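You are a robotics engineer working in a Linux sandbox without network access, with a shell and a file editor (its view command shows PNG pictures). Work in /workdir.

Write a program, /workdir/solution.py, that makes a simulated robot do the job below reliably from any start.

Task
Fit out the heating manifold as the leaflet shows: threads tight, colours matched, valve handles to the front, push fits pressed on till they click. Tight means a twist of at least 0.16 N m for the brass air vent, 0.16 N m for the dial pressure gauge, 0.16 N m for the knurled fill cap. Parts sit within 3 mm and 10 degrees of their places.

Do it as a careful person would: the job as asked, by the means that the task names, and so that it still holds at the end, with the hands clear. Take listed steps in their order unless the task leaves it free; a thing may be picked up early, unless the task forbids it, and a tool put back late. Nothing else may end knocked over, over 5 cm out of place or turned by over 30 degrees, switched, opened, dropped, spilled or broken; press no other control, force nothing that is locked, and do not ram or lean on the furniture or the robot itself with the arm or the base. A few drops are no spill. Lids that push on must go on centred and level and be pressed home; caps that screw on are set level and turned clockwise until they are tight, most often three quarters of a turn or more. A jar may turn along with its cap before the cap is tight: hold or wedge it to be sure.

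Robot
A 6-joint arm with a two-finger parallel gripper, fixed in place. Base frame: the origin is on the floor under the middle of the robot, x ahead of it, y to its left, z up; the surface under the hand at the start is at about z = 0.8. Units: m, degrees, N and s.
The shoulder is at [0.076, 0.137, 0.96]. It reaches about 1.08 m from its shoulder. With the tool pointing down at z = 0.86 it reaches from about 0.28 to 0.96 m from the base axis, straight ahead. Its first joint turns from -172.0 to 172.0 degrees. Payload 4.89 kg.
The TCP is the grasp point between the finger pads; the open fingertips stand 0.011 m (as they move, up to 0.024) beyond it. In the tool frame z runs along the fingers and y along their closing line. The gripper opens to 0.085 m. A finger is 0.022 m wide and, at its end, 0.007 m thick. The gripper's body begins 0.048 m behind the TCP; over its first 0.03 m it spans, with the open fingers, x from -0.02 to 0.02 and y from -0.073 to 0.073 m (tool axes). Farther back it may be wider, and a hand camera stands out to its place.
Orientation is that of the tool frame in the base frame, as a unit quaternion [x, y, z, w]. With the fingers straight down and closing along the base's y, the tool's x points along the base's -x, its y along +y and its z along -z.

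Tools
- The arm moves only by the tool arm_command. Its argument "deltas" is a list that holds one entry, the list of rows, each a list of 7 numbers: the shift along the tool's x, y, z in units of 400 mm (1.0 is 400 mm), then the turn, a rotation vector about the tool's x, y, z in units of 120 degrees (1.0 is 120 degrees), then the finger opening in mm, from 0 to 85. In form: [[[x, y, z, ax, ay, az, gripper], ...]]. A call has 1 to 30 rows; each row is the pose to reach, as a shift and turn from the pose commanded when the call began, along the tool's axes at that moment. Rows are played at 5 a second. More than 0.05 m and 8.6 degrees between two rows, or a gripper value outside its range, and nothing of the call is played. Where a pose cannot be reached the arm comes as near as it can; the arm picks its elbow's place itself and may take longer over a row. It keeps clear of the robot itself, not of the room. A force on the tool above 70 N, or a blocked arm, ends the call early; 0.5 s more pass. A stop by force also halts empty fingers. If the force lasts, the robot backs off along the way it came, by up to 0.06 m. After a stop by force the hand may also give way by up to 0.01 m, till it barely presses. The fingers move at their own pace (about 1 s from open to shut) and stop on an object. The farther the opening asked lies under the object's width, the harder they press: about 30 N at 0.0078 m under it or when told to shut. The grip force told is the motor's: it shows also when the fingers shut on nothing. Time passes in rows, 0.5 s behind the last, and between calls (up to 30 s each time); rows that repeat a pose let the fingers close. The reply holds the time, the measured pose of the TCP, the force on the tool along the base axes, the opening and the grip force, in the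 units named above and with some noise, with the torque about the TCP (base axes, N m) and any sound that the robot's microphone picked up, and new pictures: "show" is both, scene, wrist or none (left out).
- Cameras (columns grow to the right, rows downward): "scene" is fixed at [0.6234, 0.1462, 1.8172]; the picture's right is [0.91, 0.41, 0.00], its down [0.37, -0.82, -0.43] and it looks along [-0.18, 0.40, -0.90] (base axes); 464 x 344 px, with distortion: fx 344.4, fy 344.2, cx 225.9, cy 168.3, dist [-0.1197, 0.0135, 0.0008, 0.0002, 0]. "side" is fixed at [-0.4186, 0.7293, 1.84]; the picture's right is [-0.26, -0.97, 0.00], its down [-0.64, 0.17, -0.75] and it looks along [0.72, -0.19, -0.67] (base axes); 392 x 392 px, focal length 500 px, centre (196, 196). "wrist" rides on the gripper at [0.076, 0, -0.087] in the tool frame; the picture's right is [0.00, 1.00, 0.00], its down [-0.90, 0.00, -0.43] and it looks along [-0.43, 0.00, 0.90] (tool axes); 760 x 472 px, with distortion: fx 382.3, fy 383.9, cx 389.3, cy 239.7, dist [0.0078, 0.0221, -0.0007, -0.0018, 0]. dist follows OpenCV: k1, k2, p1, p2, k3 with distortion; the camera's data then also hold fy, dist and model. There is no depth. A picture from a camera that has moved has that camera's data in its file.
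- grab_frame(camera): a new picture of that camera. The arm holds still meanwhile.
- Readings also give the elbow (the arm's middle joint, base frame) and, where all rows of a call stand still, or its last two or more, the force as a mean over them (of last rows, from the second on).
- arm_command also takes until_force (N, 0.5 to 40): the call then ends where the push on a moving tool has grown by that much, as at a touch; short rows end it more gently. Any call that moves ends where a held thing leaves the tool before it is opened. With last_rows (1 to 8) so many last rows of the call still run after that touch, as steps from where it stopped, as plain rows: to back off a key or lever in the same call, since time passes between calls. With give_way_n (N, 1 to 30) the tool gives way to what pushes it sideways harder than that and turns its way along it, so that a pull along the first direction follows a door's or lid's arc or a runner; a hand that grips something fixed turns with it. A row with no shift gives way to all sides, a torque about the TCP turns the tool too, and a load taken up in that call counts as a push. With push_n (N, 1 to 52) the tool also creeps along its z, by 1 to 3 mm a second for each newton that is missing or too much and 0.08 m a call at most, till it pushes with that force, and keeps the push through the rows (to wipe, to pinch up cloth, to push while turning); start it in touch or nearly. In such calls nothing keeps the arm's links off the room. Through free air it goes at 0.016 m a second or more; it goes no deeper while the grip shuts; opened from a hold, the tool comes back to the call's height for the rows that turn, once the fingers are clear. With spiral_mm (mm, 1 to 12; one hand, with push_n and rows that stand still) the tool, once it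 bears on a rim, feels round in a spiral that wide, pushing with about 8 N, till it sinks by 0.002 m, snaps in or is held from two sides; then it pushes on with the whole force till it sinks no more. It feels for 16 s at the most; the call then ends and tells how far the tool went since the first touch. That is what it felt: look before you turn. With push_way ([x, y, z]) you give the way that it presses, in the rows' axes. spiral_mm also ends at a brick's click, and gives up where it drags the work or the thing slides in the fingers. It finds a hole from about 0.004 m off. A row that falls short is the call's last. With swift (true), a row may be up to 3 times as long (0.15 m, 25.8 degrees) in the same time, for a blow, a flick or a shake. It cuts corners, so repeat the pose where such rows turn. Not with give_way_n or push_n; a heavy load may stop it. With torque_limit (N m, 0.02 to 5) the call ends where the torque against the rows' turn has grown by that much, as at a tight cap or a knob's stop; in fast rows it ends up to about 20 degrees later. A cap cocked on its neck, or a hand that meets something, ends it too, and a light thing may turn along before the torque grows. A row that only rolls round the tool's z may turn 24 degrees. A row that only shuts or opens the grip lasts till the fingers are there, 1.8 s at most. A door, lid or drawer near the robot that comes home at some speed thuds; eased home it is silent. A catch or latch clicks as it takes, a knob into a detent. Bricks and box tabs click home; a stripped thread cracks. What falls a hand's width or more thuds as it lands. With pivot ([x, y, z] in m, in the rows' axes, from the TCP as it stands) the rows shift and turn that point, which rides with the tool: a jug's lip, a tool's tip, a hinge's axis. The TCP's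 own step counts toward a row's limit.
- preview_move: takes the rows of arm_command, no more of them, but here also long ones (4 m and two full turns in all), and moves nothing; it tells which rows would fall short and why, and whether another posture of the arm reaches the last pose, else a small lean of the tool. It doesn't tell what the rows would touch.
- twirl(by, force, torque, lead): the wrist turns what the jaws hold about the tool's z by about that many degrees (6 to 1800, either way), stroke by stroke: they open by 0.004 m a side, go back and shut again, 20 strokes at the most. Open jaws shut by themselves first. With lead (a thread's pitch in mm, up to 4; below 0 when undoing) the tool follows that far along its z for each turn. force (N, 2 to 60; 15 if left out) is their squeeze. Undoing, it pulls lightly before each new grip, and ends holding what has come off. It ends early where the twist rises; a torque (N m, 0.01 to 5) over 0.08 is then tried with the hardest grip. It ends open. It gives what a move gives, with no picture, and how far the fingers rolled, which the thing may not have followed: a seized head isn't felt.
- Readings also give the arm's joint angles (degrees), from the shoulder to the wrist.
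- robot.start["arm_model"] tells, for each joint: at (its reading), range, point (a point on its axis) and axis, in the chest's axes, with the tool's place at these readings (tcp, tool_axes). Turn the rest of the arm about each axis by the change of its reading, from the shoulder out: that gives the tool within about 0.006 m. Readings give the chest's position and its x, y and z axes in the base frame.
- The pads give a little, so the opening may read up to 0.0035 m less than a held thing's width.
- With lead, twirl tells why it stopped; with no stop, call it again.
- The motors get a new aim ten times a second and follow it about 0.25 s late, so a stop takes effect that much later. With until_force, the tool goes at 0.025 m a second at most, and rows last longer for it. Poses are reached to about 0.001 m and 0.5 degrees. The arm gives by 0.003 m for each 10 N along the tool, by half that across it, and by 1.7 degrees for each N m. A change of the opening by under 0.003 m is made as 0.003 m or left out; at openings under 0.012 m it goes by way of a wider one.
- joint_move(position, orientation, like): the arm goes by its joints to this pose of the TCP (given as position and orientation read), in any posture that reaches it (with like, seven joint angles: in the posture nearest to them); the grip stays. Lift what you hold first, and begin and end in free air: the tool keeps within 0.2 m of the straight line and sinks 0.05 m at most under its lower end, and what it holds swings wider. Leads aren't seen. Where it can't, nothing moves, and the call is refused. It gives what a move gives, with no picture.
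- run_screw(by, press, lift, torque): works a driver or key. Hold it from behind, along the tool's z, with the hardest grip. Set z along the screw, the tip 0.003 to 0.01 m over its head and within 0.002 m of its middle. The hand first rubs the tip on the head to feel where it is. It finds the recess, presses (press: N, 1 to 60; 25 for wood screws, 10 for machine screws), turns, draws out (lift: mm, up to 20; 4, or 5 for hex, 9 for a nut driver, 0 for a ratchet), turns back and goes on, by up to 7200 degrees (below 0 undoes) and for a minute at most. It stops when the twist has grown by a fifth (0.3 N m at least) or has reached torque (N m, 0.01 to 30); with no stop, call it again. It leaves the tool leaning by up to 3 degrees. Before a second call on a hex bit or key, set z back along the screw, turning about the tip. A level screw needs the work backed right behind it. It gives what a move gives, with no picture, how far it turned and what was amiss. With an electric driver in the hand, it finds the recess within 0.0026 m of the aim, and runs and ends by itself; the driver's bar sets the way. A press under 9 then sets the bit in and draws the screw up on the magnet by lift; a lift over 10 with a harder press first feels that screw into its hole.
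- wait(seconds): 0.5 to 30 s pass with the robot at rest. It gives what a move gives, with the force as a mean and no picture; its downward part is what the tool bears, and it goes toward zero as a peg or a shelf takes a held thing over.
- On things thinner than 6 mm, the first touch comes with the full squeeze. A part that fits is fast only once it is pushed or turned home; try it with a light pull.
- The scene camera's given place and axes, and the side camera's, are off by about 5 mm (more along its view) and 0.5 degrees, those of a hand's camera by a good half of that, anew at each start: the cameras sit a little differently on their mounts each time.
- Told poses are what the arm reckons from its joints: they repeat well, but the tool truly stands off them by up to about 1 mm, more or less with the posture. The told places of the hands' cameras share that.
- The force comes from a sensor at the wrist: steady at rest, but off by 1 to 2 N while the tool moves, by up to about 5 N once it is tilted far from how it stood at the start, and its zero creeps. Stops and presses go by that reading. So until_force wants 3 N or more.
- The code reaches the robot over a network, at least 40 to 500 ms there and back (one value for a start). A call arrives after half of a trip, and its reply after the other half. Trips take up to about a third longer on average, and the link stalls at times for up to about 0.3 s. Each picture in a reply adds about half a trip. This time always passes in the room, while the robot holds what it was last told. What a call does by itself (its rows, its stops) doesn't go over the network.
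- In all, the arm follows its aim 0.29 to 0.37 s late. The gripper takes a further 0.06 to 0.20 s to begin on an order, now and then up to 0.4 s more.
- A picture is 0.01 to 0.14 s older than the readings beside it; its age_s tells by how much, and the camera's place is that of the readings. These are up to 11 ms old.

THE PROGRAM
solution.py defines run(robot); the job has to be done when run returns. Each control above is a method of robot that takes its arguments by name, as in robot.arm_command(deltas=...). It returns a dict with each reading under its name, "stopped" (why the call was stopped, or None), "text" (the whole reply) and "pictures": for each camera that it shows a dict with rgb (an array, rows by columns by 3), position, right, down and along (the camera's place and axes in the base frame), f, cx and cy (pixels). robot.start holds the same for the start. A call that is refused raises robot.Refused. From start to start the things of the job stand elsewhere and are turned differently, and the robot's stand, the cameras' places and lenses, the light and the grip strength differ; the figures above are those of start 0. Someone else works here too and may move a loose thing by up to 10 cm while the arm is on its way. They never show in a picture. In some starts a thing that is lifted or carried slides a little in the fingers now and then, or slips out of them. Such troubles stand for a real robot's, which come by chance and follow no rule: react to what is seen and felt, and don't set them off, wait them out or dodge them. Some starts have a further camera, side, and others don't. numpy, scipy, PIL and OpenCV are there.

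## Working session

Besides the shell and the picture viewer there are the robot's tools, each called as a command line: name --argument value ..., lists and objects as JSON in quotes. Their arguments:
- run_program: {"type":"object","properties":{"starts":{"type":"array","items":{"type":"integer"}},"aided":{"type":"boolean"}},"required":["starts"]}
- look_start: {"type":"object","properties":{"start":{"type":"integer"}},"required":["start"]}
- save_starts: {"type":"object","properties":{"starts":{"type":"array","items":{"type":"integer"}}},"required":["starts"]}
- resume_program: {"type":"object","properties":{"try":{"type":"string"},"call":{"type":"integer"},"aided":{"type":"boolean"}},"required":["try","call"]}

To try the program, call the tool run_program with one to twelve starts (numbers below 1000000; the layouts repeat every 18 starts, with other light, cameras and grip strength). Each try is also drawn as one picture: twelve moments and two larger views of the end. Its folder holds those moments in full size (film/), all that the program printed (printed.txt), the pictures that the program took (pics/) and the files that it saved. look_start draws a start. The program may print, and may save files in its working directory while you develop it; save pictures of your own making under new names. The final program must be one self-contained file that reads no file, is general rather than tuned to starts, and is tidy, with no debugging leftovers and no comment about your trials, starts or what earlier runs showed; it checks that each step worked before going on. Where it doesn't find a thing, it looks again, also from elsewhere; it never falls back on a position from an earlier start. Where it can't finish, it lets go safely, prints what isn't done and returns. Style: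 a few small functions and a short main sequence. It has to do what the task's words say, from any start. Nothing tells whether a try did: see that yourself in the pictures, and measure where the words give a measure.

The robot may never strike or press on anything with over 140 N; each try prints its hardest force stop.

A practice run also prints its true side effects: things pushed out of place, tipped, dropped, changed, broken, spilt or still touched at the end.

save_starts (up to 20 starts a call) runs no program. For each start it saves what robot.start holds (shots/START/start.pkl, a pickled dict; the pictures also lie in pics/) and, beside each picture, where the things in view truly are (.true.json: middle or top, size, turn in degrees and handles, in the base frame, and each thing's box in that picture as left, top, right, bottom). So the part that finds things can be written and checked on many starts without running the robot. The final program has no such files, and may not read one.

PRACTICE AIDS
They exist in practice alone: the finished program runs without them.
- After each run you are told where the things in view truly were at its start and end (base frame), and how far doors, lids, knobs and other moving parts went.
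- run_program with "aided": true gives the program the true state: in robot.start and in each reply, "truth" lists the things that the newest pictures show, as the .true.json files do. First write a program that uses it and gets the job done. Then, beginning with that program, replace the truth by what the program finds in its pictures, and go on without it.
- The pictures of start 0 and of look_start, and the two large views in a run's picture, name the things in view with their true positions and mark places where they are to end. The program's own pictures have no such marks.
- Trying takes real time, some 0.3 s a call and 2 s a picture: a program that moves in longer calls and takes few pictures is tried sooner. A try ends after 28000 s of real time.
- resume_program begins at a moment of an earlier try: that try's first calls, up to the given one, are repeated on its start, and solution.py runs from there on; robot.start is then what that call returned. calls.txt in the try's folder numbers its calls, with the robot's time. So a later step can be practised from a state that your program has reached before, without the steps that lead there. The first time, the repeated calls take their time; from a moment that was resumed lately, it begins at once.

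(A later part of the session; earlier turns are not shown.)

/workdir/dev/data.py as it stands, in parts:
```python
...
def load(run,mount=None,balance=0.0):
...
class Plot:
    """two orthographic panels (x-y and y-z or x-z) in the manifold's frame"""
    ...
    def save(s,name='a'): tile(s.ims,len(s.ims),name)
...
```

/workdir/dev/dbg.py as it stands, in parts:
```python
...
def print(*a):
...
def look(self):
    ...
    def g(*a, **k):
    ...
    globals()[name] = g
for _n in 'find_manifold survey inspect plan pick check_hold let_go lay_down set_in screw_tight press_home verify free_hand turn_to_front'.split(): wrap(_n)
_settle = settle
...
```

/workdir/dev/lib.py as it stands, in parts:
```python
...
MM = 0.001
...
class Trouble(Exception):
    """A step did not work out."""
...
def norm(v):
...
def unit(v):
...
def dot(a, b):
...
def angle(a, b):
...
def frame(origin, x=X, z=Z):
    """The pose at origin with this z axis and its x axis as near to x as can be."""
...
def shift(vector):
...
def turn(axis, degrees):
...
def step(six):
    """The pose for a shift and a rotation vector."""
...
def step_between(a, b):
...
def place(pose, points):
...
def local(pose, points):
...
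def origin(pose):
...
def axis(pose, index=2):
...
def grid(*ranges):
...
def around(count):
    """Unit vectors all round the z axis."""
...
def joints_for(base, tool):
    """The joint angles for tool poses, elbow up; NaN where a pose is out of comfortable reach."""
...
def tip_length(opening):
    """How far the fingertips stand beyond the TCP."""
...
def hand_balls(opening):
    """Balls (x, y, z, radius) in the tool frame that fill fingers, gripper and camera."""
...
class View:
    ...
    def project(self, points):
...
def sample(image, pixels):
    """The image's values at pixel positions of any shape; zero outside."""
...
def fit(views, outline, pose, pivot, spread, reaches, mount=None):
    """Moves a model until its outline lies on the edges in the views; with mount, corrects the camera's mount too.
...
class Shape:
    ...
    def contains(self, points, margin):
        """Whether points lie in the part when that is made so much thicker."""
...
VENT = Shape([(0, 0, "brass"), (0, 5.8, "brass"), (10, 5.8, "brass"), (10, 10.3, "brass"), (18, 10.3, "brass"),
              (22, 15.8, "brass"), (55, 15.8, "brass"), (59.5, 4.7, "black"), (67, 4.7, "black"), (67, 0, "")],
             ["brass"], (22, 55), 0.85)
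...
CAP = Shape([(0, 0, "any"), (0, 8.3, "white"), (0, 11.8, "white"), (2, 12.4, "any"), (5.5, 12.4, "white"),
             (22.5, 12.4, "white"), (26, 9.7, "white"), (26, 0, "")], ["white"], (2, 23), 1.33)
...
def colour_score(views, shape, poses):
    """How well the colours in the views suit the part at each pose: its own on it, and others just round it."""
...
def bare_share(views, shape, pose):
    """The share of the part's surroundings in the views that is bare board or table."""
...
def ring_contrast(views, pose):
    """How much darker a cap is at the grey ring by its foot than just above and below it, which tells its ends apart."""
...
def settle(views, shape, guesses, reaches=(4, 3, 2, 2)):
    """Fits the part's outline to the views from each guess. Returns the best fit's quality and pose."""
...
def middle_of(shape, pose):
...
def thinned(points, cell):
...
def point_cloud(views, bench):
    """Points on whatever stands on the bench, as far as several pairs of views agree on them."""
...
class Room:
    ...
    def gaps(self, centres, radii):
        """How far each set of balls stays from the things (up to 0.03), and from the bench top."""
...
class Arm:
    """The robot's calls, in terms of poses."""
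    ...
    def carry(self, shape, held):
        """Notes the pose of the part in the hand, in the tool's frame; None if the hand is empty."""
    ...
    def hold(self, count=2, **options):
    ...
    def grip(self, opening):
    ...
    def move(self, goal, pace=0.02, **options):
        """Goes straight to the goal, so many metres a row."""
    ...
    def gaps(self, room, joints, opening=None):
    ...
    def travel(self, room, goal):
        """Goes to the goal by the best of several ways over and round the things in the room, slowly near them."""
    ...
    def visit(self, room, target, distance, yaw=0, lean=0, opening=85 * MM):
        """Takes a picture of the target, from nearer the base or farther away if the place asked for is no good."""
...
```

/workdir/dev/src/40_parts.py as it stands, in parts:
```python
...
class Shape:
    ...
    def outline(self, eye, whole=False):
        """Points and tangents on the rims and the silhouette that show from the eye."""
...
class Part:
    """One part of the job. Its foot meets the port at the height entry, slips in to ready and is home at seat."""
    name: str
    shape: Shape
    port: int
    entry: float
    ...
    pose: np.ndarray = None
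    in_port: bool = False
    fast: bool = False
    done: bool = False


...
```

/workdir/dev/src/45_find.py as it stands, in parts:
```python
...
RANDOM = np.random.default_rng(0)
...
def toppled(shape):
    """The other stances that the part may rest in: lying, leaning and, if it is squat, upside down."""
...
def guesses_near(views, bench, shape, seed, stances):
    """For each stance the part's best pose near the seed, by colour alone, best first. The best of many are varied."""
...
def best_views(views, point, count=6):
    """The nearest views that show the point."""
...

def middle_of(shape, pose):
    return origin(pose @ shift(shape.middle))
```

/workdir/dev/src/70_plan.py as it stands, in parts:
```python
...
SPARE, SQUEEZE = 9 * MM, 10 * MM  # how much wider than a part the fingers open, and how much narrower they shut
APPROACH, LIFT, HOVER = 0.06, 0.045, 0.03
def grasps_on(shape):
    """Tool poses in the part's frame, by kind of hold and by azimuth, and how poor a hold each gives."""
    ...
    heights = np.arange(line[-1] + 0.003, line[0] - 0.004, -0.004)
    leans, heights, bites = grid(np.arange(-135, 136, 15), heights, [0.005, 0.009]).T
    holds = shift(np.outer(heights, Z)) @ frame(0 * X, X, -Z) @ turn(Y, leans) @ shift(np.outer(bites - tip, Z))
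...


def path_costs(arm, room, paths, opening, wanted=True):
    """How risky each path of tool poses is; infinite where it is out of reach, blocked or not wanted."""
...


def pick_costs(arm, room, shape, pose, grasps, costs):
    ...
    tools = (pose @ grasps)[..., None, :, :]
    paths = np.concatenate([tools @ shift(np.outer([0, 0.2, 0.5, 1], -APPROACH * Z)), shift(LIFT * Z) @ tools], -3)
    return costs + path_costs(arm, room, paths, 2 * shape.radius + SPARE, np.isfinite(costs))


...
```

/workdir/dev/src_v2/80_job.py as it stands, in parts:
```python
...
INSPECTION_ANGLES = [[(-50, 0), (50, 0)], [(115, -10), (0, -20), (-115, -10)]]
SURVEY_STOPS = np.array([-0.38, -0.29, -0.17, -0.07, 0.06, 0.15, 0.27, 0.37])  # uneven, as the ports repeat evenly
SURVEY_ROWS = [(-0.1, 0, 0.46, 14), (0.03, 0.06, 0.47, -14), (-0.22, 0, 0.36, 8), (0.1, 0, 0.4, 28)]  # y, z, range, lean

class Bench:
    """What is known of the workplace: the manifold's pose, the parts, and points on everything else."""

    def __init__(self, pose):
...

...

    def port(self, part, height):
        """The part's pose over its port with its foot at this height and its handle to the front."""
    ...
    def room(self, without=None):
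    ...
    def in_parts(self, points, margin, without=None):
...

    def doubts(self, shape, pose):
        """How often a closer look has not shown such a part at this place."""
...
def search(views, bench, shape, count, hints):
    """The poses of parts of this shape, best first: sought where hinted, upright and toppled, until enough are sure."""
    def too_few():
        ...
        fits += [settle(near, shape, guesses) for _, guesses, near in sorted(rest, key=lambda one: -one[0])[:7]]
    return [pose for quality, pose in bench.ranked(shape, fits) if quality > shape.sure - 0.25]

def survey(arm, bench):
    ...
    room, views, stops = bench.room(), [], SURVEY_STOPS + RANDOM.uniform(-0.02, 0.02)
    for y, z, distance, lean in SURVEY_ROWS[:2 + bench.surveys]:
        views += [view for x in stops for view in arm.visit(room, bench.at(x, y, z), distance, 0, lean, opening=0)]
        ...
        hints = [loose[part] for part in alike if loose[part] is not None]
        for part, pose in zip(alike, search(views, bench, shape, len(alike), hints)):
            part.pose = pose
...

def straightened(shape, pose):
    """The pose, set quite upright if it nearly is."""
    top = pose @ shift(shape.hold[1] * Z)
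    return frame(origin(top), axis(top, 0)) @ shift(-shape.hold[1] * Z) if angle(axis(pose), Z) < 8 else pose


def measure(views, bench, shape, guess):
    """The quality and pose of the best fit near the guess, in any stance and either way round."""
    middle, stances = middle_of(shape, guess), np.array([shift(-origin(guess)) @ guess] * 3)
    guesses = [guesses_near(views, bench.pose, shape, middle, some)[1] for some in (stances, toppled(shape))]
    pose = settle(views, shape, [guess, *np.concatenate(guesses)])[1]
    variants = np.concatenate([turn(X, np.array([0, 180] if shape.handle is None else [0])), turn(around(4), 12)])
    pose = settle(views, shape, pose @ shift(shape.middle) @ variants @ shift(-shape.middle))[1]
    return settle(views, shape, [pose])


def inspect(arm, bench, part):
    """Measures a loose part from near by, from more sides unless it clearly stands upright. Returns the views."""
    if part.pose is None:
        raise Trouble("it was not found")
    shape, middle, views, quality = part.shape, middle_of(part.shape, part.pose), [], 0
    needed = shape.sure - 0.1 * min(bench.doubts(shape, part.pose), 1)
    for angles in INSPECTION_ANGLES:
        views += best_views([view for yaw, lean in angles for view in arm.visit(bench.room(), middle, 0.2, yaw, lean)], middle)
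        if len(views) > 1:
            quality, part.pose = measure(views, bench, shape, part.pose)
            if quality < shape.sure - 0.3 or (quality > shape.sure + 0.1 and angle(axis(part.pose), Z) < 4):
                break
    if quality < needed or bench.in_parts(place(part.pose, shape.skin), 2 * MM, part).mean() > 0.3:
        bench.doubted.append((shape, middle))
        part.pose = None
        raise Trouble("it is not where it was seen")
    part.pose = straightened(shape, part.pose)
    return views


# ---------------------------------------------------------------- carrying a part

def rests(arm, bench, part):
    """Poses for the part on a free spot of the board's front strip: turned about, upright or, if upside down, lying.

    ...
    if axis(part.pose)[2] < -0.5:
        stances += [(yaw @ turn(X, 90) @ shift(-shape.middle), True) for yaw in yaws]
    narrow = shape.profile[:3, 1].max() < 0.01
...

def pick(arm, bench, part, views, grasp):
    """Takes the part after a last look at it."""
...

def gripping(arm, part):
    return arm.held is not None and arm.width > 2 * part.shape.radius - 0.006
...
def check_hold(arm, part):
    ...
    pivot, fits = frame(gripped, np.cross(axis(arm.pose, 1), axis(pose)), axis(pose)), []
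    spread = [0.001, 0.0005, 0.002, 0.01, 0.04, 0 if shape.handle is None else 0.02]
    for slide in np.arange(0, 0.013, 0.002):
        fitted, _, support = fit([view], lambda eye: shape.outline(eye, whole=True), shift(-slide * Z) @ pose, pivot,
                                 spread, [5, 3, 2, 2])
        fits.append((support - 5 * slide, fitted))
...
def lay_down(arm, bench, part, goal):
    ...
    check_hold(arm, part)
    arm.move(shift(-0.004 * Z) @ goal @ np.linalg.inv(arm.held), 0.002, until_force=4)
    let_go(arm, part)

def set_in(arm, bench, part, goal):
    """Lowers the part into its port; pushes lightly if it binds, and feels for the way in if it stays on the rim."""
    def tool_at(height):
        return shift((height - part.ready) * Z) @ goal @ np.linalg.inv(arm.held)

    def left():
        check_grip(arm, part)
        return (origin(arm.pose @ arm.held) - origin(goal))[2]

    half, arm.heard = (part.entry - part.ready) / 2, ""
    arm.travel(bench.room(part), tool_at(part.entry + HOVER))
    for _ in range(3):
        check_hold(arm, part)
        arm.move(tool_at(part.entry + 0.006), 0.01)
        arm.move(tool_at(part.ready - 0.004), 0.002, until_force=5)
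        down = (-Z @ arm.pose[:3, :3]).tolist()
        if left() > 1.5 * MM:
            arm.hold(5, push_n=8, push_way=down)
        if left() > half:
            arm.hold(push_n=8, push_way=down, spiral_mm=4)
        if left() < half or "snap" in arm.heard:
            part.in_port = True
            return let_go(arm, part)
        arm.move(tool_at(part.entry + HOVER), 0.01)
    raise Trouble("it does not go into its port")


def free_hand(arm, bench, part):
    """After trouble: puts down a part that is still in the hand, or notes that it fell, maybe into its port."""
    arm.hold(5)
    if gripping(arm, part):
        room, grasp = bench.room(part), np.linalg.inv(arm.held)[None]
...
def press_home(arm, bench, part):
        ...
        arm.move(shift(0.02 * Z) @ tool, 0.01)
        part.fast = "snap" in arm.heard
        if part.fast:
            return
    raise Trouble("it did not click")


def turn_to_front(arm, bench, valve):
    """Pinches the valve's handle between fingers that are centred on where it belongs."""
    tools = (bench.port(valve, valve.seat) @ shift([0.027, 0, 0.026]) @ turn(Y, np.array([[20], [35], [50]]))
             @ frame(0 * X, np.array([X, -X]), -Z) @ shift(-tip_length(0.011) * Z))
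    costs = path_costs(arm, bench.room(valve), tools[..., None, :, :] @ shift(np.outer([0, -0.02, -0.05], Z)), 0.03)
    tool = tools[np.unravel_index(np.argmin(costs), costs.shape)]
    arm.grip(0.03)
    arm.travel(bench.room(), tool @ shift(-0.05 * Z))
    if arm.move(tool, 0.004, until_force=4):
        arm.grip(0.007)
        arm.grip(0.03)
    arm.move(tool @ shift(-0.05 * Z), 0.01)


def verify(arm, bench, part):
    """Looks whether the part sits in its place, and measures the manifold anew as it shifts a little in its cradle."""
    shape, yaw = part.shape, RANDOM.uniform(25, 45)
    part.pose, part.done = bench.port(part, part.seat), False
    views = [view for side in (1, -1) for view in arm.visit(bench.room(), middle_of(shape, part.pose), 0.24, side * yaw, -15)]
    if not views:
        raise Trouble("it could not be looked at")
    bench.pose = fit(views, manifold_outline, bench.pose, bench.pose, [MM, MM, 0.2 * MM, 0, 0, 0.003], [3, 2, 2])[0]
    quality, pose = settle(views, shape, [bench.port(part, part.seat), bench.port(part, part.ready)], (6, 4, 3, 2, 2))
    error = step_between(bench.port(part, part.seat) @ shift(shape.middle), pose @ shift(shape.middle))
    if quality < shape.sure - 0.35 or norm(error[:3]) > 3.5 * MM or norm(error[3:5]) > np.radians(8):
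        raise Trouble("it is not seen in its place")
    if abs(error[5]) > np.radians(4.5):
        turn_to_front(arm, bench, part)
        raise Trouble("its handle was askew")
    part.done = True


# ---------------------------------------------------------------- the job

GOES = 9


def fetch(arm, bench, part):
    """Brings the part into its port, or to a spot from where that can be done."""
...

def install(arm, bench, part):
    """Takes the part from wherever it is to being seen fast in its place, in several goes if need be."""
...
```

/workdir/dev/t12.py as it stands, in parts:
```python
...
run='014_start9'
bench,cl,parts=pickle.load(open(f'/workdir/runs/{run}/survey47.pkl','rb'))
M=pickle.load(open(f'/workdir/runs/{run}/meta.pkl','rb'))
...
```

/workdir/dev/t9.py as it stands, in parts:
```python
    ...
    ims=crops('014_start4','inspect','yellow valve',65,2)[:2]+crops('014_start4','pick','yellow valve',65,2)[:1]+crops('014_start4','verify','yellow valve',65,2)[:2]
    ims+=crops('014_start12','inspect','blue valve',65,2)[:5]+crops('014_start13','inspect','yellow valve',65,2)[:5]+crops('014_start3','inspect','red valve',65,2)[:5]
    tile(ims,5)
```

```bash
cd /workdir/dev; cat > t19.py <<'E'
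from data import *
run='014_start12'
V=[v for v in load(run) if v.tag=='inspect' and 1421<v.meta['time']<1448]
bench,cl,parts=pickle.load(open(f'/workdir/runs/{run}/survey47.pkl','rb')); pose=dict(parts)['cap on the red tail']
B=type('B',(),dict(pose=bench)); shape=CAP
def rep():
    q,p=settle(V,shape,[pose]); print('all %.2f'%q)
    for v in V:
        sup=fit([v],shape.outline,p,p,np.zeros(6),(2,))[2]
        print('   sup %.2f col %.2f bare %.2f ring %.2f'%(sup,colour_score([v],shape,p),bare_share([v],shape,p),ring_contrast([v],p)),'single %.2f'%settle([v],shape,[p])[0], sample(v.tones,v.project(middle_of(shape,p))))
rep()
pts=cl[(norm(cl-middle_of(shape,pose))<0.15)&~shape.contains(local(pose,cl),0.01)]
for v in V:
    d=local(v.camera,pts)[:,2]; near=d<local(v.camera,middle_of(shape,pose)[None])[0,2]
    for px,z in zip(v.project(pts[near]),d[near]): cv2.circle(v.free,np.int32(px).tolist(),int(380*.002/z),0,-1)
rep()
E
OMP_NUM_THREADS=1 timeout 550 python3 -u t19.py
```

```text
all 1.04
   sup 0.54 col 1.36 bare 0.29 ring 0.24 single 1.58 [ 0.187 -0.138 -0.204]
   sup 0.35 col 0.17 bare 0.08 ring 0.25 single 1.15 [-0.177 -0.11  -0.193]
   sup 0.31 col 0.18 bare 0.38 ring 0.24 single 1.04 [-0.084 -0.124 -0.227]
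   sup 0.43 col -0.83 bare 0.37 ring 0.21 single 0.72 [-0.412 -0.069 -0.169]
   sup 0.53 col 0.58 bare 0.28 ring 0.23 single 1.34 [-0.375 -0.137 -0.265]
all 1.18
   sup 0.57 col 1.36 bare 0.29 ring 0.24 single 1.59 [ 0.186 -0.138 -0.204]
   sup 0.50 col 0.28 bare 0.08 ring 0.25 single 1.37 [-0.177 -0.11  -0.193]
   sup 0.47 col 1.14 bare 0.91 ring 0.24 single 1.64 [-0.085 -0.124 -0.227]
   sup 0.41 col -0.83 bare 0.39 ring 0.21 single 0.76 [-0.411 -0.069 -0.169]
   sup 0.52 col 0.57 bare 0.26 ring 0.23 single 1.33 [-0.372 -0.136 -0.264]
```

```bash
cd /workdir/dev; python3 - <<'E'
def sub(f,a,b,n=1):
    s=open(f).read(); assert s.count(a)==n,(f,a,s.count(a)); open(f,'w').write(s.replace(a,b))
def between(f,a,b,new):
    s=open(f).read(); i=s.index(a); j=s.index(b,i) if b else len(s); open(f,'w').write(s[:i]+new+s[j:])
f='src/40_parts.py'
sub(f,'''    """One part of the job. Its foot meets the port at the height entry, slips in to ready and is home at seat."""''',
'''    """One part of the job. Its foot meets the port at the height entry, slips in to ready and is home at seat.

    quality tells how well it was seen at its pose, hidden that it does not show from where the hand sets out for it.
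    """''')
sub(f,'''    in_port: bool = False
''','''    quality: float = 0.0
    hidden: bool = False
    in_port: bool = False
''')
sub('src/45_find.py','''def middle_of(shape, pose):
    return origin(pose @ shift(shape.middle))
''','''def middle_of(shape, pose):
    return origin(pose @ shift(shape.middle))


def swung(shape, pose, turns):
    """The pose after these turns about the part's middle."""
    return pose @ shift(shape.middle) @ turns @ shift(-shape.middle)
''')
f='src/70_plan.py'
sub(f,'[0.005, 0.009]).T','np.array([0.35, 0.65]) * shape.radius).T')
sub(f,'''    paths = np.concatenate([tools @ shift(np.outer([0, 0.2, 0.5, 1], -APPROACH * Z)), shift(LIFT * Z) @ tools], -3)
''','''    paths = np.concatenate([tools @ shift(np.outer([0, 0.2, 0.5, 1], -APPROACH * Z)), lifted(shape, tools)], -3)
''')
sub(f,'''def path_costs(''','''def lifted(shape, pose):
    return shift((LIFT + max(shape.sunk, 0)) * Z) @ pose


def path_costs(''')
f='src/80_job.py'
between(f,'SURVEY_STOPS','\n\nclass Bench','''SURVEY_STOPS = np.array([-47, -38, -29, -17, -7, 6, 15, 27, 37, 45]) / 100  # uneven, as the ports repeat evenly
SURVEY_ROWS = [(-0.1, 0, 0.46, 14), (0.03, 0.06, 0.47, -14), (0.1, 0.15, 0.4, 0),  # y, z, range, lean
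               (-0.22, 0, 0.36, 8), (0.1, 0, 0.4, 28)]
''')
sub(f,'''    """The poses of parts of this shape, best first: sought where hinted, upright and toppled, until enough are sure."""''',
'''    """Fits of parts of this shape, best first: sought where hinted, upright and toppled, until enough are sure."""''')
sub(f,'return [pose for quality, pose in bench.ranked(shape, fits) if quality > shape.sure - 0.25]','return [(quality, pose) for quality, pose in bench.ranked(shape, fits) if quality > shape.sure - 0.25]')
sub(f,'SURVEY_ROWS[:2 + bench.surveys]','SURVEY_ROWS[:3 + bench.surveys // 2]')
between(f,'        for part, pose in zip(alike, search','def straightened','''        for part, found in zip(alike, search(views, bench, shape, len(alike), hints)):
            part.quality, part.pose = found
    bench.note_clutter(point_cloud(views, bench.pose))
    bench.surveys += 1


''')
sub(f,'''    def doubts(self, shape, pose):''','''    def note_clutter(self, points):
        """Keeps the points that are on neither the manifold nor a part. Tall things tip easily and are made thicker."""
        x, y, z = abs(local(self.pose, points).T)
        clutter = ((x > 0.175) | (y > 0.035)) & ~self.in_parts(points, 0.008)
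        tall = thinned(points[clutter & (z > 0.12) & ((x > 0.2) | (y > 0.08))], 0.01)
        self.clutter = np.vstack([points[clutter], *(tall + 0.01 * side for side in [*around(4), -2 * Z])])

    def doubts(self, shape, pose):''')
between(f,'def straightened','# ---------------------------------------------------------------- carrying','''def straightened(shape, pose):
    """The pose, set quite upright or quite upside down if it nearly is."""
    top, up = pose @ shift(shape.hold[1] * Z), np.sign(axis(pose)[2]) * Z
    return frame(origin(top), axis(top, 0), up) @ shift(-shape.hold[1] * Z) if angle(axis(pose), up) < 8 else pose


def measure(views, bench, shape, guess):
    """The quality and pose of the best fit near the guess. A valve's ends look alike, so it keeps its direction."""
    middle, stances = middle_of(shape, guess), np.array([shift(-origin(guess)) @ guess] * 3)
    guesses = [guesses_near(views, bench.pose, shape, middle, some)[1] for some in (stances, toppled(shape))]
    pose = settle(views, shape, [guess, *np.concatenate(guesses)])[1]
    ends = [0, 180] if shape.handle is None else [180 * (dot(axis(pose), axis(guess)) < -0.5)]
    pose = settle(views, shape, swung(shape, pose, turn(X, np.array(ends))))[1]
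    return settle(views, shape, [settle(views, shape, [pose, *swung(shape, pose, turn(around(4), 12))])[1]])


def inspect(arm, bench, part):
    """Measures a loose part from near by, from more sides unless it clearly stands upright. Returns the views.

    A part that was seen well before and is still in the same place may now show poorly, as in the hand's shadow.
    """
    if part.pose is None:
        raise Trouble("it was not found")
    shape, middle, views, quality = part.shape, middle_of(part.shape, part.pose), [], 0
    leeway = 0.1 * min(bench.doubts(shape, part.pose), 1)
    for angles in INSPECTION_ANGLES:
        views += [view for yaw, lean in angles for view in arm.visit(bench.room(), middle, 0.2, yaw, lean)]
        views = best_views(views, middle)
        if len(views) > 1:
            quality, part.pose = measure(views, bench, shape, part.pose)
            if quality < 0.6 * shape.sure or (quality > shape.sure + 0.1 and angle(axis(part.pose), Z) < 4):
                break
    moved = norm(middle_of(shape, part.pose) - middle)
    if part.quality > shape.sure + 0.1 and moved < 0.006:
        leeway = 0.3 * shape.sure
    if quality < shape.sure - leeway or bench.in_parts(place(part.pose, shape.skin), 2 * MM, part).mean() > 0.3:
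        bench.doubted.append((shape, middle))
        part.pose = None
        raise Trouble("it is not where it was seen")
    part.pose, part.hidden = straightened(shape, part.pose), part.hidden and moved < 0.002
    part.quality = max(quality, part.quality)
    return views


''')
sub(f,'''        stances += [(yaw @ turn(X, 90) @ shift(-shape.middle), True) for yaw in yaws]''','''        stances += [(yaw @ turn(Y, -90) @ shift(-shape.middle), shape.handle is None) for yaw in yaws]''')
between(f,'def pick(','def gripping','''def last_look(arm, part, views):
    """Checks that the part is still there, unless it has turned out to be hidden from here, and refines its pose."""
    shape, view, middle = part.shape, arm.look(), middle_of(part.shape, part.pose)
    quality, pose = settle([view], shape, [part.pose])
    aside = norm(np.cross(middle_of(shape, pose) - middle, unit(middle - origin(view.camera))))
    missed, excused = quality < 0.55 * part.quality or aside > 0.004, part.hidden
    part.hidden = missed and not excused
    if part.hidden:
        raise Trouble("it is hidden or has moved")
    if not missed:
        part.pose = straightened(shape, settle(views + [view], shape, [part.pose], (2, 2))[1])


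def close_on(arm, bench, part, tool):
    """Goes in along the fingers to this pose and grips the part."""
    width, back = 2 * part.shape.radius, tool @ shift(-APPROACH * Z)
    arm.move(tool, 0.004, until_force=4)
    if norm(origin(arm.pose) - origin(tool)) > 0.003:
        tips = grid([-0.008, 0, 0.008], np.array([-1, 1]) * (arm.width / 2 + 0.004), [tip_length(arm.width) + MM])
        bench.touched.append(place(arm.pose, tips))
        arm.move(back)
        raise Trouble("the fingers met something on their way in")
    arm.grip(width - SQUEEZE)
    if abs(arm.width + 1.5 * MM - width) > 0.004:
        arm.grip(width + SPARE)
        arm.move(back)
        raise Trouble("the fingers did not get hold of it")


def pick(arm, bench, part, views, grasp):
    arm.grip(2 * part.shape.radius + SPARE)
    arm.travel(bench.room(), part.pose @ grasp @ shift(-APPROACH * Z))
    last_look(arm, part, views)
    tool = part.pose @ grasp
    close_on(arm, bench, part, tool)
    arm.carry(part.shape, np.linalg.inv(grasp @ step(step_between(tool, arm.pose) * [1, 0, 1, 0, 1, 0])))
    arm.move(lifted(part.shape, tool), 0.008)
    check_grip(arm, part)


''')
sub(f,'''    spread = [0.001, 0.0005, 0.002, 0.01, 0.04, 0 if shape.handle is None else 0.02]
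    for slide in np.arange(0, 0.013, 0.002):
        fitted, _, support = fit([view], lambda eye: shape.outline(eye, whole=True), shift(-slide * Z) @ pose, pivot,
                                 spread, [5, 3, 2, 2])''','''    for slide in np.arange(0, 0.021, 0.002):
        fitted, _, support = fit([view], lambda eye: shape.outline(eye, whole=True), shift(-slide * Z) @ pose, pivot,
                                 [0.001, 0.0005, 0.002, 0.01, 0.04, 0], [5, 3, 2, 2])''')
sub(f,'arm.move(shift(-0.004 * Z) @ goal @ np.linalg.inv(arm.held), 0.002, until_force=4)','arm.move(shift(-0.008 * Z) @ goal @ np.linalg.inv(arm.held), 0.002, until_force=4)')
between(f,'def set_in','def free_hand','''def set_in(arm, bench, part, goal):
    """Lowers the part into its port; pushes lightly if it binds, and feels for the way in if it stays on the rim.

    If it has slid in the fingers, its height does not tell whether it is in, so that has to be felt.
    """
    def tool_at(height):
        return shift((height - part.ready) * Z) @ goal @ np.linalg.inv(arm.held)

    def left():
        check_grip(arm, part)
        return (origin(arm.pose @ arm.held) - origin(goal))[2]

    half, taken, arm.heard = (part.entry - part.ready) / 2, origin(arm.held), ""
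    arm.travel(bench.room(part), tool_at(part.entry + HOVER))
    for _ in range(2):
        check_hold(arm, part)
        arm.move(tool_at(part.entry + 0.006), 0.01)
        arm.move(tool_at(part.ready - 0.008), 0.002, until_force=5)
        down, slid = (-Z @ arm.pose[:3, :3]).tolist(), part.threaded and norm(origin(arm.held) - taken) > half
        if left() > 1.5 * MM:
            arm.hold(6, push_n=8, push_way=down)
        if left() > half or slid:
            slid &= "sank" not in str(arm.hold(push_n=8, push_way=down, spiral_mm=4)["stopped"])
        if (left() < half and not slid) or "snap" in arm.heard:
            part.in_port = True
            return let_go(arm, part)
        arm.move(tool_at(part.entry + HOVER), 0.01)
    raise Trouble("it does not go into its port")


''')
between(f,'''        part.fast = "snap" in arm.heard''','# ---------------------------------------------------------------- the job','''        part.fast = "snap" in arm.heard
        if part.fast:
            return
    if part.shape.handle is not None:  # only one end of a valve takes the port, so it must be upside down
        part.pose = swung(part.shape, part.pose, turn(X, 180))
    raise Trouble("it did not click")


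def set_straight(arm, bench, part, pose):
    """Grips a part that sits askew at this pose, and moves it to where it belongs."""
    goal, opening, (grasps, costs) = bench.port(part, part.seat), 2 * part.shape.radius + SPARE, grasps_on(part.shape)
    paths = (np.array([pose, goal])[:, None] @ grasps[:, :, None, None] @ shift(np.outer([0, 0.3, 1], -APPROACH * Z)))
    costs = costs + path_costs(arm, bench.room(part), paths.reshape(*costs.shape, -1, 4, 4), opening, np.isfinite(costs))
    if np.isfinite(costs.min()):
        grasp = grasps[np.unravel_index(np.argmin(costs), costs.shape)]
        arm.grip(opening)
        arm.travel(bench.room(), pose @ grasp @ shift(-APPROACH * Z))
        close_on(arm, bench, part, pose @ grasp)
        arm.move(goal @ grasp, 0.001)
        arm.grip(opening)
        arm.move(goal @ grasp @ shift(-APPROACH * Z), 0.01)


def verify(arm, bench, part):
    """Looks whether the part sits in its place, and measures the manifold anew as it shifts a little in its cradle."""
    shape, yaw = part.shape, RANDOM.uniform(25, 45)
    part.pose, part.done = bench.port(part, part.seat), False
    views = [view for side in (yaw, -yaw) for view in arm.visit(bench.room(), middle_of(shape, part.pose), 0.24, side, -15)]
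    if not views:
        raise Trouble("it could not be looked at")
    bench.pose = fit(views, manifold_outline, bench.pose, bench.pose, [MM, MM, 0.2 * MM, 0, 0, 0.003], [3, 2, 2])[0]
    goal = bench.port(part, part.seat)
    quality, pose = settle(views, shape, [goal, bench.port(part, part.ready)], (6, 4, 3, 2, 2))
    error = step_between(goal @ shift(shape.middle), pose @ shift(shape.middle))
    if quality < 0.6 * shape.sure or abs(error[2]) > 3 * MM or norm(error[3:5]) > np.radians(8):
        raise Trouble("it is not seen in its place")
    if norm(error[:2]) > 2.2 * MM or abs(error[5]) > np.radians(5):
        if not part.threaded:
            set_straight(arm, bench, part, goal @ step(error * [1, 1, 0, 0, 0, 1]))
        raise Trouble("it sat askew")
    part.done = True


''')
between(f,'GOES = 9','def fetch','''GOES = 12


''')
between(f,'def install',None,'''def install(arm, bench, part, below):
    """Takes the part from wherever it is to being seen fast in its place, in several goes if need be."""
    for _ in range(GOES):
        try:
            if not part.in_port:
                fetch(arm, bench, part)
            if part.in_port and not part.fast:
                fasten(arm, bench, part)
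            if part.fast:
                for fitted in below[:1] + [part]:  # the valve may have turned under the part
                    verify(arm, bench, fitted)
                return
        except (Trouble, arm.robot.Refused) as trouble:
            print(f"{part.name}: {trouble}")
            free_hand(arm, bench, part)


def run(robot):
    arm = Arm(robot)
    try:
        bench = find_manifold(arm)
    except (Trouble, robot.Refused) as trouble:
        return print(f"Nothing is done: {trouble}")
    for index, part in enumerate(bench.parts):
        below = [other for other in bench.parts[:index] if other.port == part.port]
        if all(other.fast for other in below):
            install(arm, bench, part, below)
    arm.move(shift(0.05 * Z) @ arm.pose)
    left = [part.name for part in bench.parts if not part.done]
    print("Not done: " + ", ".join(left) if left else "The manifold is fitted out.")
''')
sub('dbg.py','free_hand turn_to_front','free_hand set_straight')
E
./build.sh dev/dbg.py; cat > t20.py <<'E'
from data import *
import sys
class FakeArm(Arm):
    def __init__(s,start):
        st=pickle.load(open(f'/workdir/shots/{start}/start.pkl','rb')); Arm.__init__(s,type('R',(),dict(start=st)))
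def describe(arm,B,part):
    t=time.process_time()
    try: g,goal,port=plan(arm,B,part)
    except Trouble as e: print('   ',part.name,e); return
    tool=part.pose@g; j=joints_for(arm.base,tool)
    print('   ',part.name,'lean %.0f tip %s port %s'%(angle(axis(g),-Z),origin(g@shift(tip_length(2*part.shape.radius)*Z))*1e3,port),'axis at pick',axis(tool)@B.pose[:3,:3],'goal',axis(goal@g)@B.pose[:3,:3],'part axis',axis(goal)@B.pose[:3,:3],'gaps',np.array(arm.gaps(B.room(part),j,2*part.shape.radius+SPARE))*1e3,'%.0fs'%(time.process_time()-t))
    return goal,port
if __name__=='__main__':
  np.set_printoptions(precision=1)
  for start in map(int,sys.argv[1:]):
    V=[v for v in load(f'015_start{start}') if v.tag in('row0','row1','row2')]; B=Bench(V[-1].meta['bench']); arm=FakeArm(start); t=time.process_time()
    for shape in dict.fromkeys(p.shape for p in B.parts):
        alike=[p for p in B.parts if p.shape is shape]
        for p,f in zip(alike,search(V,B,shape,len(alike),[])): p.quality,p.pose=f
    B.note_clutter(point_cloud(V,B.pose)); print(start,'%.0fs'%(time.process_time()-t),[round(float(p.quality),2) for p in B.parts],len(B.clutter))
    pickle.dump((B.pose,B.clutter,[p.pose for p in B.parts]),open(f'/workdir/runs/015_start{start}/state.pkl','wb'))
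    for p in B.parts:
        p.pose=straightened(p.shape,p.pose)
        for k in range(3):
            r=describe(arm,B,p)
            if r is None or r[1]: break
            p.pose=r[0]
        p.pose=B.port(p,p.seat)
E
(OMP_NUM_THREADS=1 timeout 560 python3 -u t20.py 9 > /tmp/a.txt 2>&1 &  OMP_NUM_THREADS=1 timeout 560 python3 -u t20.py 28 > /tmp/b.txt 2>&1; wait); cat /tmp/a.txt /tmp/b.txt
```

```text
9 64s [1.11, 1.14, 1.75, 1.05, 1.32, 1.02, 1.41, 1.5, 1.39, 2.04, 2.01, 1.81] 132776
    air vent there is no way to take it
    pressure gauge lean 0 tip [ 0.   0.  27.8] port True axis at pick [-0.  0. -1.] goal [-0.  0. -1.] part axis [ 0. -0.  1.] gaps [ 8.3 28.6] 3s
    fill cap lean 0 tip [0.  0.  4.4] port True axis at pick [-0.  0. -1.] goal [-0.  0. -1.] part axis [ 0. -0.  1.] gaps [14.5  5.5] 1s
    red valve lean 0 tip [ 0.   0.  21.4] port True axis at pick [-0.  0. -1.] goal [-0.  0. -1.] part axis [ 0. -0.  1.] gaps [ 8.8 21.2] 1s
    blue valve lean 0 tip [ 0.   0.  29.4] port True axis at pick [-0.  0. -1.] goal [-0.  0. -1.] part axis [ 0. -0.  1.] gaps [ 9.9 29. ] 1s
    yellow valve lean 0 tip [ 0.   0.  17.4] port True axis at pick [-0.  0. -1.] goal [-0.  0. -1.] part axis [ 0. -0.  1.] gaps [30.  16.4] 2s
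    red tail lean 0 tip [ 0.   0.  51.1] port True axis at pick [-0.  0. -1.] goal [-0.  0. -1.] part axis [ 0. -0.  1.] gaps [15.  51.2] 5s
    blue tail lean 0 tip [ 0.   0.  53.4] port True axis at pick [-0.  0. -1.] goal [-0.  0. -1.] part axis [ 0. -0.  1.] gaps [19.  54.3] 5s
    yellow tail lean 0 tip [ 0.   0.  55.1] port True axis at pick [-0.  0. -1.] goal [-0.  0. -1.] part axis [ 0. -0.  1.] gaps [16.2 53.7] 9s
    cap on the red tail lean 0 tip [ 0.   0.  12.9] port True axis at pick [-0.  0. -1.] goal [-0.  0. -1.] part axis [ 0. -0.  1.] gaps [ 8.1 14.3] 1s
    cap on the blue tail lean 0 tip [0.  0.  4.9] port True axis at pick [-0.  0. -1.] goal [-0.  0. -1.] part axis [ 0. -0.  1.] gaps [30.   5.9] 1s
    cap on the yellow tail lean 90 tip [ 0.   8.1 13. ] port True axis at pick [-0.1  0.1 -1. ] goal [-1.  -0.3 -0. ] part axis [ 0. -0.  1.] gaps [30.   3.1] 0s
28 64s [1.21, 1.07, 1.66, 1.1, 1.24, 1.13, 1.4, 1.38, 1.23, 1.88, 1.85, 1.71] 130929
    air vent lean 60 tip [ 2.4  4.1 30.2] port True axis at pick [-0.5  0.2 -0.9] goal [-0.   0.9 -0.5] part axis [-0.  0.  1.] gaps [10.3  5.1] 1s
    pressure gauge lean 105 tip [ 6.4 -3.7 24. ] port False axis at pick [-0.2  0.1 -1. ] goal [-0.2  0.1 -1. ] part axis [-1. -0. -0.] gaps [4.9 6.8] 5s
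    pressure gauge lean 30 tip [ 3.7 -1.  23.4] port True axis at pick [ 0.9 -0.  -0.5] goal [-0.   0.5 -0.9] part axis [-0.  0.  1.] gaps [17.2  6. ] 1s
    fill cap lean 0 tip [0.  0.  4.4] port True axis at pick [-0.  0. -1.] goal [ 0. -0. -1.] part axis [-0.  0.  1.] gaps [30.   3.6] 0s
    red valve lean 0 tip [ 0.   0.  25.4] port True axis at pick [-0.  0. -1.] goal [ 0. -0. -1.] part axis [-0.  0.  1.] gaps [15.9 23.7] 1s
    blue valve lean 15 tip [-0.  -2.2 49.7] port True axis at pick [-0.3 -0.  -1. ] goal [-0.3  0.  -1. ] part axis [-0.  0.  1.] gaps [ 5.7 46.6] 0s
    yellow valve lean 0 tip [ 0.   0.  17.4] port True axis at pick [-0.  0. -1.] goal [ 0. -0. -1.] part axis [-0.  0.  1.] gaps [30.  16.6] 1s
    red tail lean 0 tip [ 0.   0.  51.1] port True axis at pick [-0.  0. -1.] goal [ 0. -0. -1.] part axis [-0.  0.  1.] gaps [12.2 50.8] 4s
    blue tail lean 0 tip [ 0.   0.  53.4] port True axis at pick [-0.  0. -1.] goal [ 0. -0. -1.] part axis [-0.  0.  1.] gaps [18.2 53.4] 5s
    yellow tail lean 0 tip [ 0.   0.  55.1] port True axis at pick [-0.  0. -1.] goal [ 0. -0. -1.] part axis [-0.  0.  1.] gaps [18.8 53.7] 7s
    cap on the red tail lean 0 tip [0.  0.  4.9] port True axis at pick [-0.  0. -1.] goal [ 0. -0. -1.] part axis [-0.  0.  1.] gaps [27.2  6.3] 1s
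    cap on the blue tail lean 0 tip [0.  0.  4.9] port True axis at pick [-0.  0. -1.] goal [ 0. -0. -1.] part axis [-0.  0.  1.] gaps [30.   5.2] 1s
    cap on the yellow tail lean 0 tip [0.  0.  4.9] port True axis at pick [-0.  0. -1.] goal [ 0. -0. -1.] part axis [-0.  0.  1.] gaps [11.7  5.9] 1s
```

```bash
cd /workdir/dev; cat > t21.py <<'E'
from t20 import *
np.set_printoptions(precision=1)
bp,cl,poses=pickle.load(open('/workdir/runs/015_start9/state.pkl','rb')); B=Bench(bp); B.clutter=cl; arm=FakeArm(9)
for p,q in zip(B.parts,poses): p.pose=q
p=B.parts[0]; print(local(bp,middle_of(VENT,p.pose)[None])*1e3, axis(p.pose)@bp[:3,:3])
p.pose=bp@frame(np.array([-438,-31.7,0.2])*MM,Z,np.array([.61,.79,0]))@shift(-VENT.middle)
describe(arm,B,p)
grasps,costs=grasps_on(VENT); ok=np.isfinite(costs); G=grasps[ok]; room=B.room(p)
tools=(p.pose@G)[:,None]; paths=np.concatenate([tools@shift(np.outer([0,.2,.5,1],-APPROACH*Z)),lifted(VENT,tools)],1)
J=joints_for(arm.base,paths); r=np.isfinite(J).all((1,2)); print(len(G),r.sum()); G,J,paths=G[r],J[r],paths[r]
th,fl=arm.gaps(room,J,2*VENT.radius+SPARE); s=fl.min(1)>.0005; print(s.sum())
idx=np.where(s)[0][np.argsort(-th[s].min(1))[:10]]
for i in idx: print('lean %.0f'%angle(axis(G[i]),-Z),origin(G[i]@shift(.0236*Z))*1e3,axis(paths[i,0])@bp[:3,:3],'cam',axis(paths[i,0],0)@bp[:3,:3],th[i]*1e3,fl[i,0]*1e3)
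i=idx[0]; L=local(bp,cl); P=Plot([-0.44,-0.04,0.12],0.16,650,((0,1),(0,2))); P.add(L[(L[:,2]<.25)],panels=[0]); P.add(L[abs(L[:,1]+.04)<.07],panels=[1])
b=hand_balls(2*VENT.radius+SPARE); P.add(local(bp,place(paths[i,0],b[:,:3])),(200,0,200),b[:,3]*1.12); P.add(local(bp,place(p.pose,VENT.skin)),(0,0,0)); P.save()
E
OMP_NUM_THREADS=1 timeout 560 python3 -u t21.py
```

```text
[[-438.3  -30.3   -2. ]] [ 0.6  0.8 -0. ]
    air vent there is no way to take itTraceback (most recent call last):
  File "/workdir/dev/t21.py", line 9, in <module>
    tools=(p.pose@G)[:,None]; paths=np.concatenate([tools@shift(np.outer([0,.2,.5,1],-APPROACH*Z)),lifted(VENT,tools)],1)
           ~~~~~~^~
ValueError: matmul: Input operand 0 does not have enough dimensions (has 0, gufunc core with signature (n?,k),(k,m?)->(n?,m?) requires 1)
```

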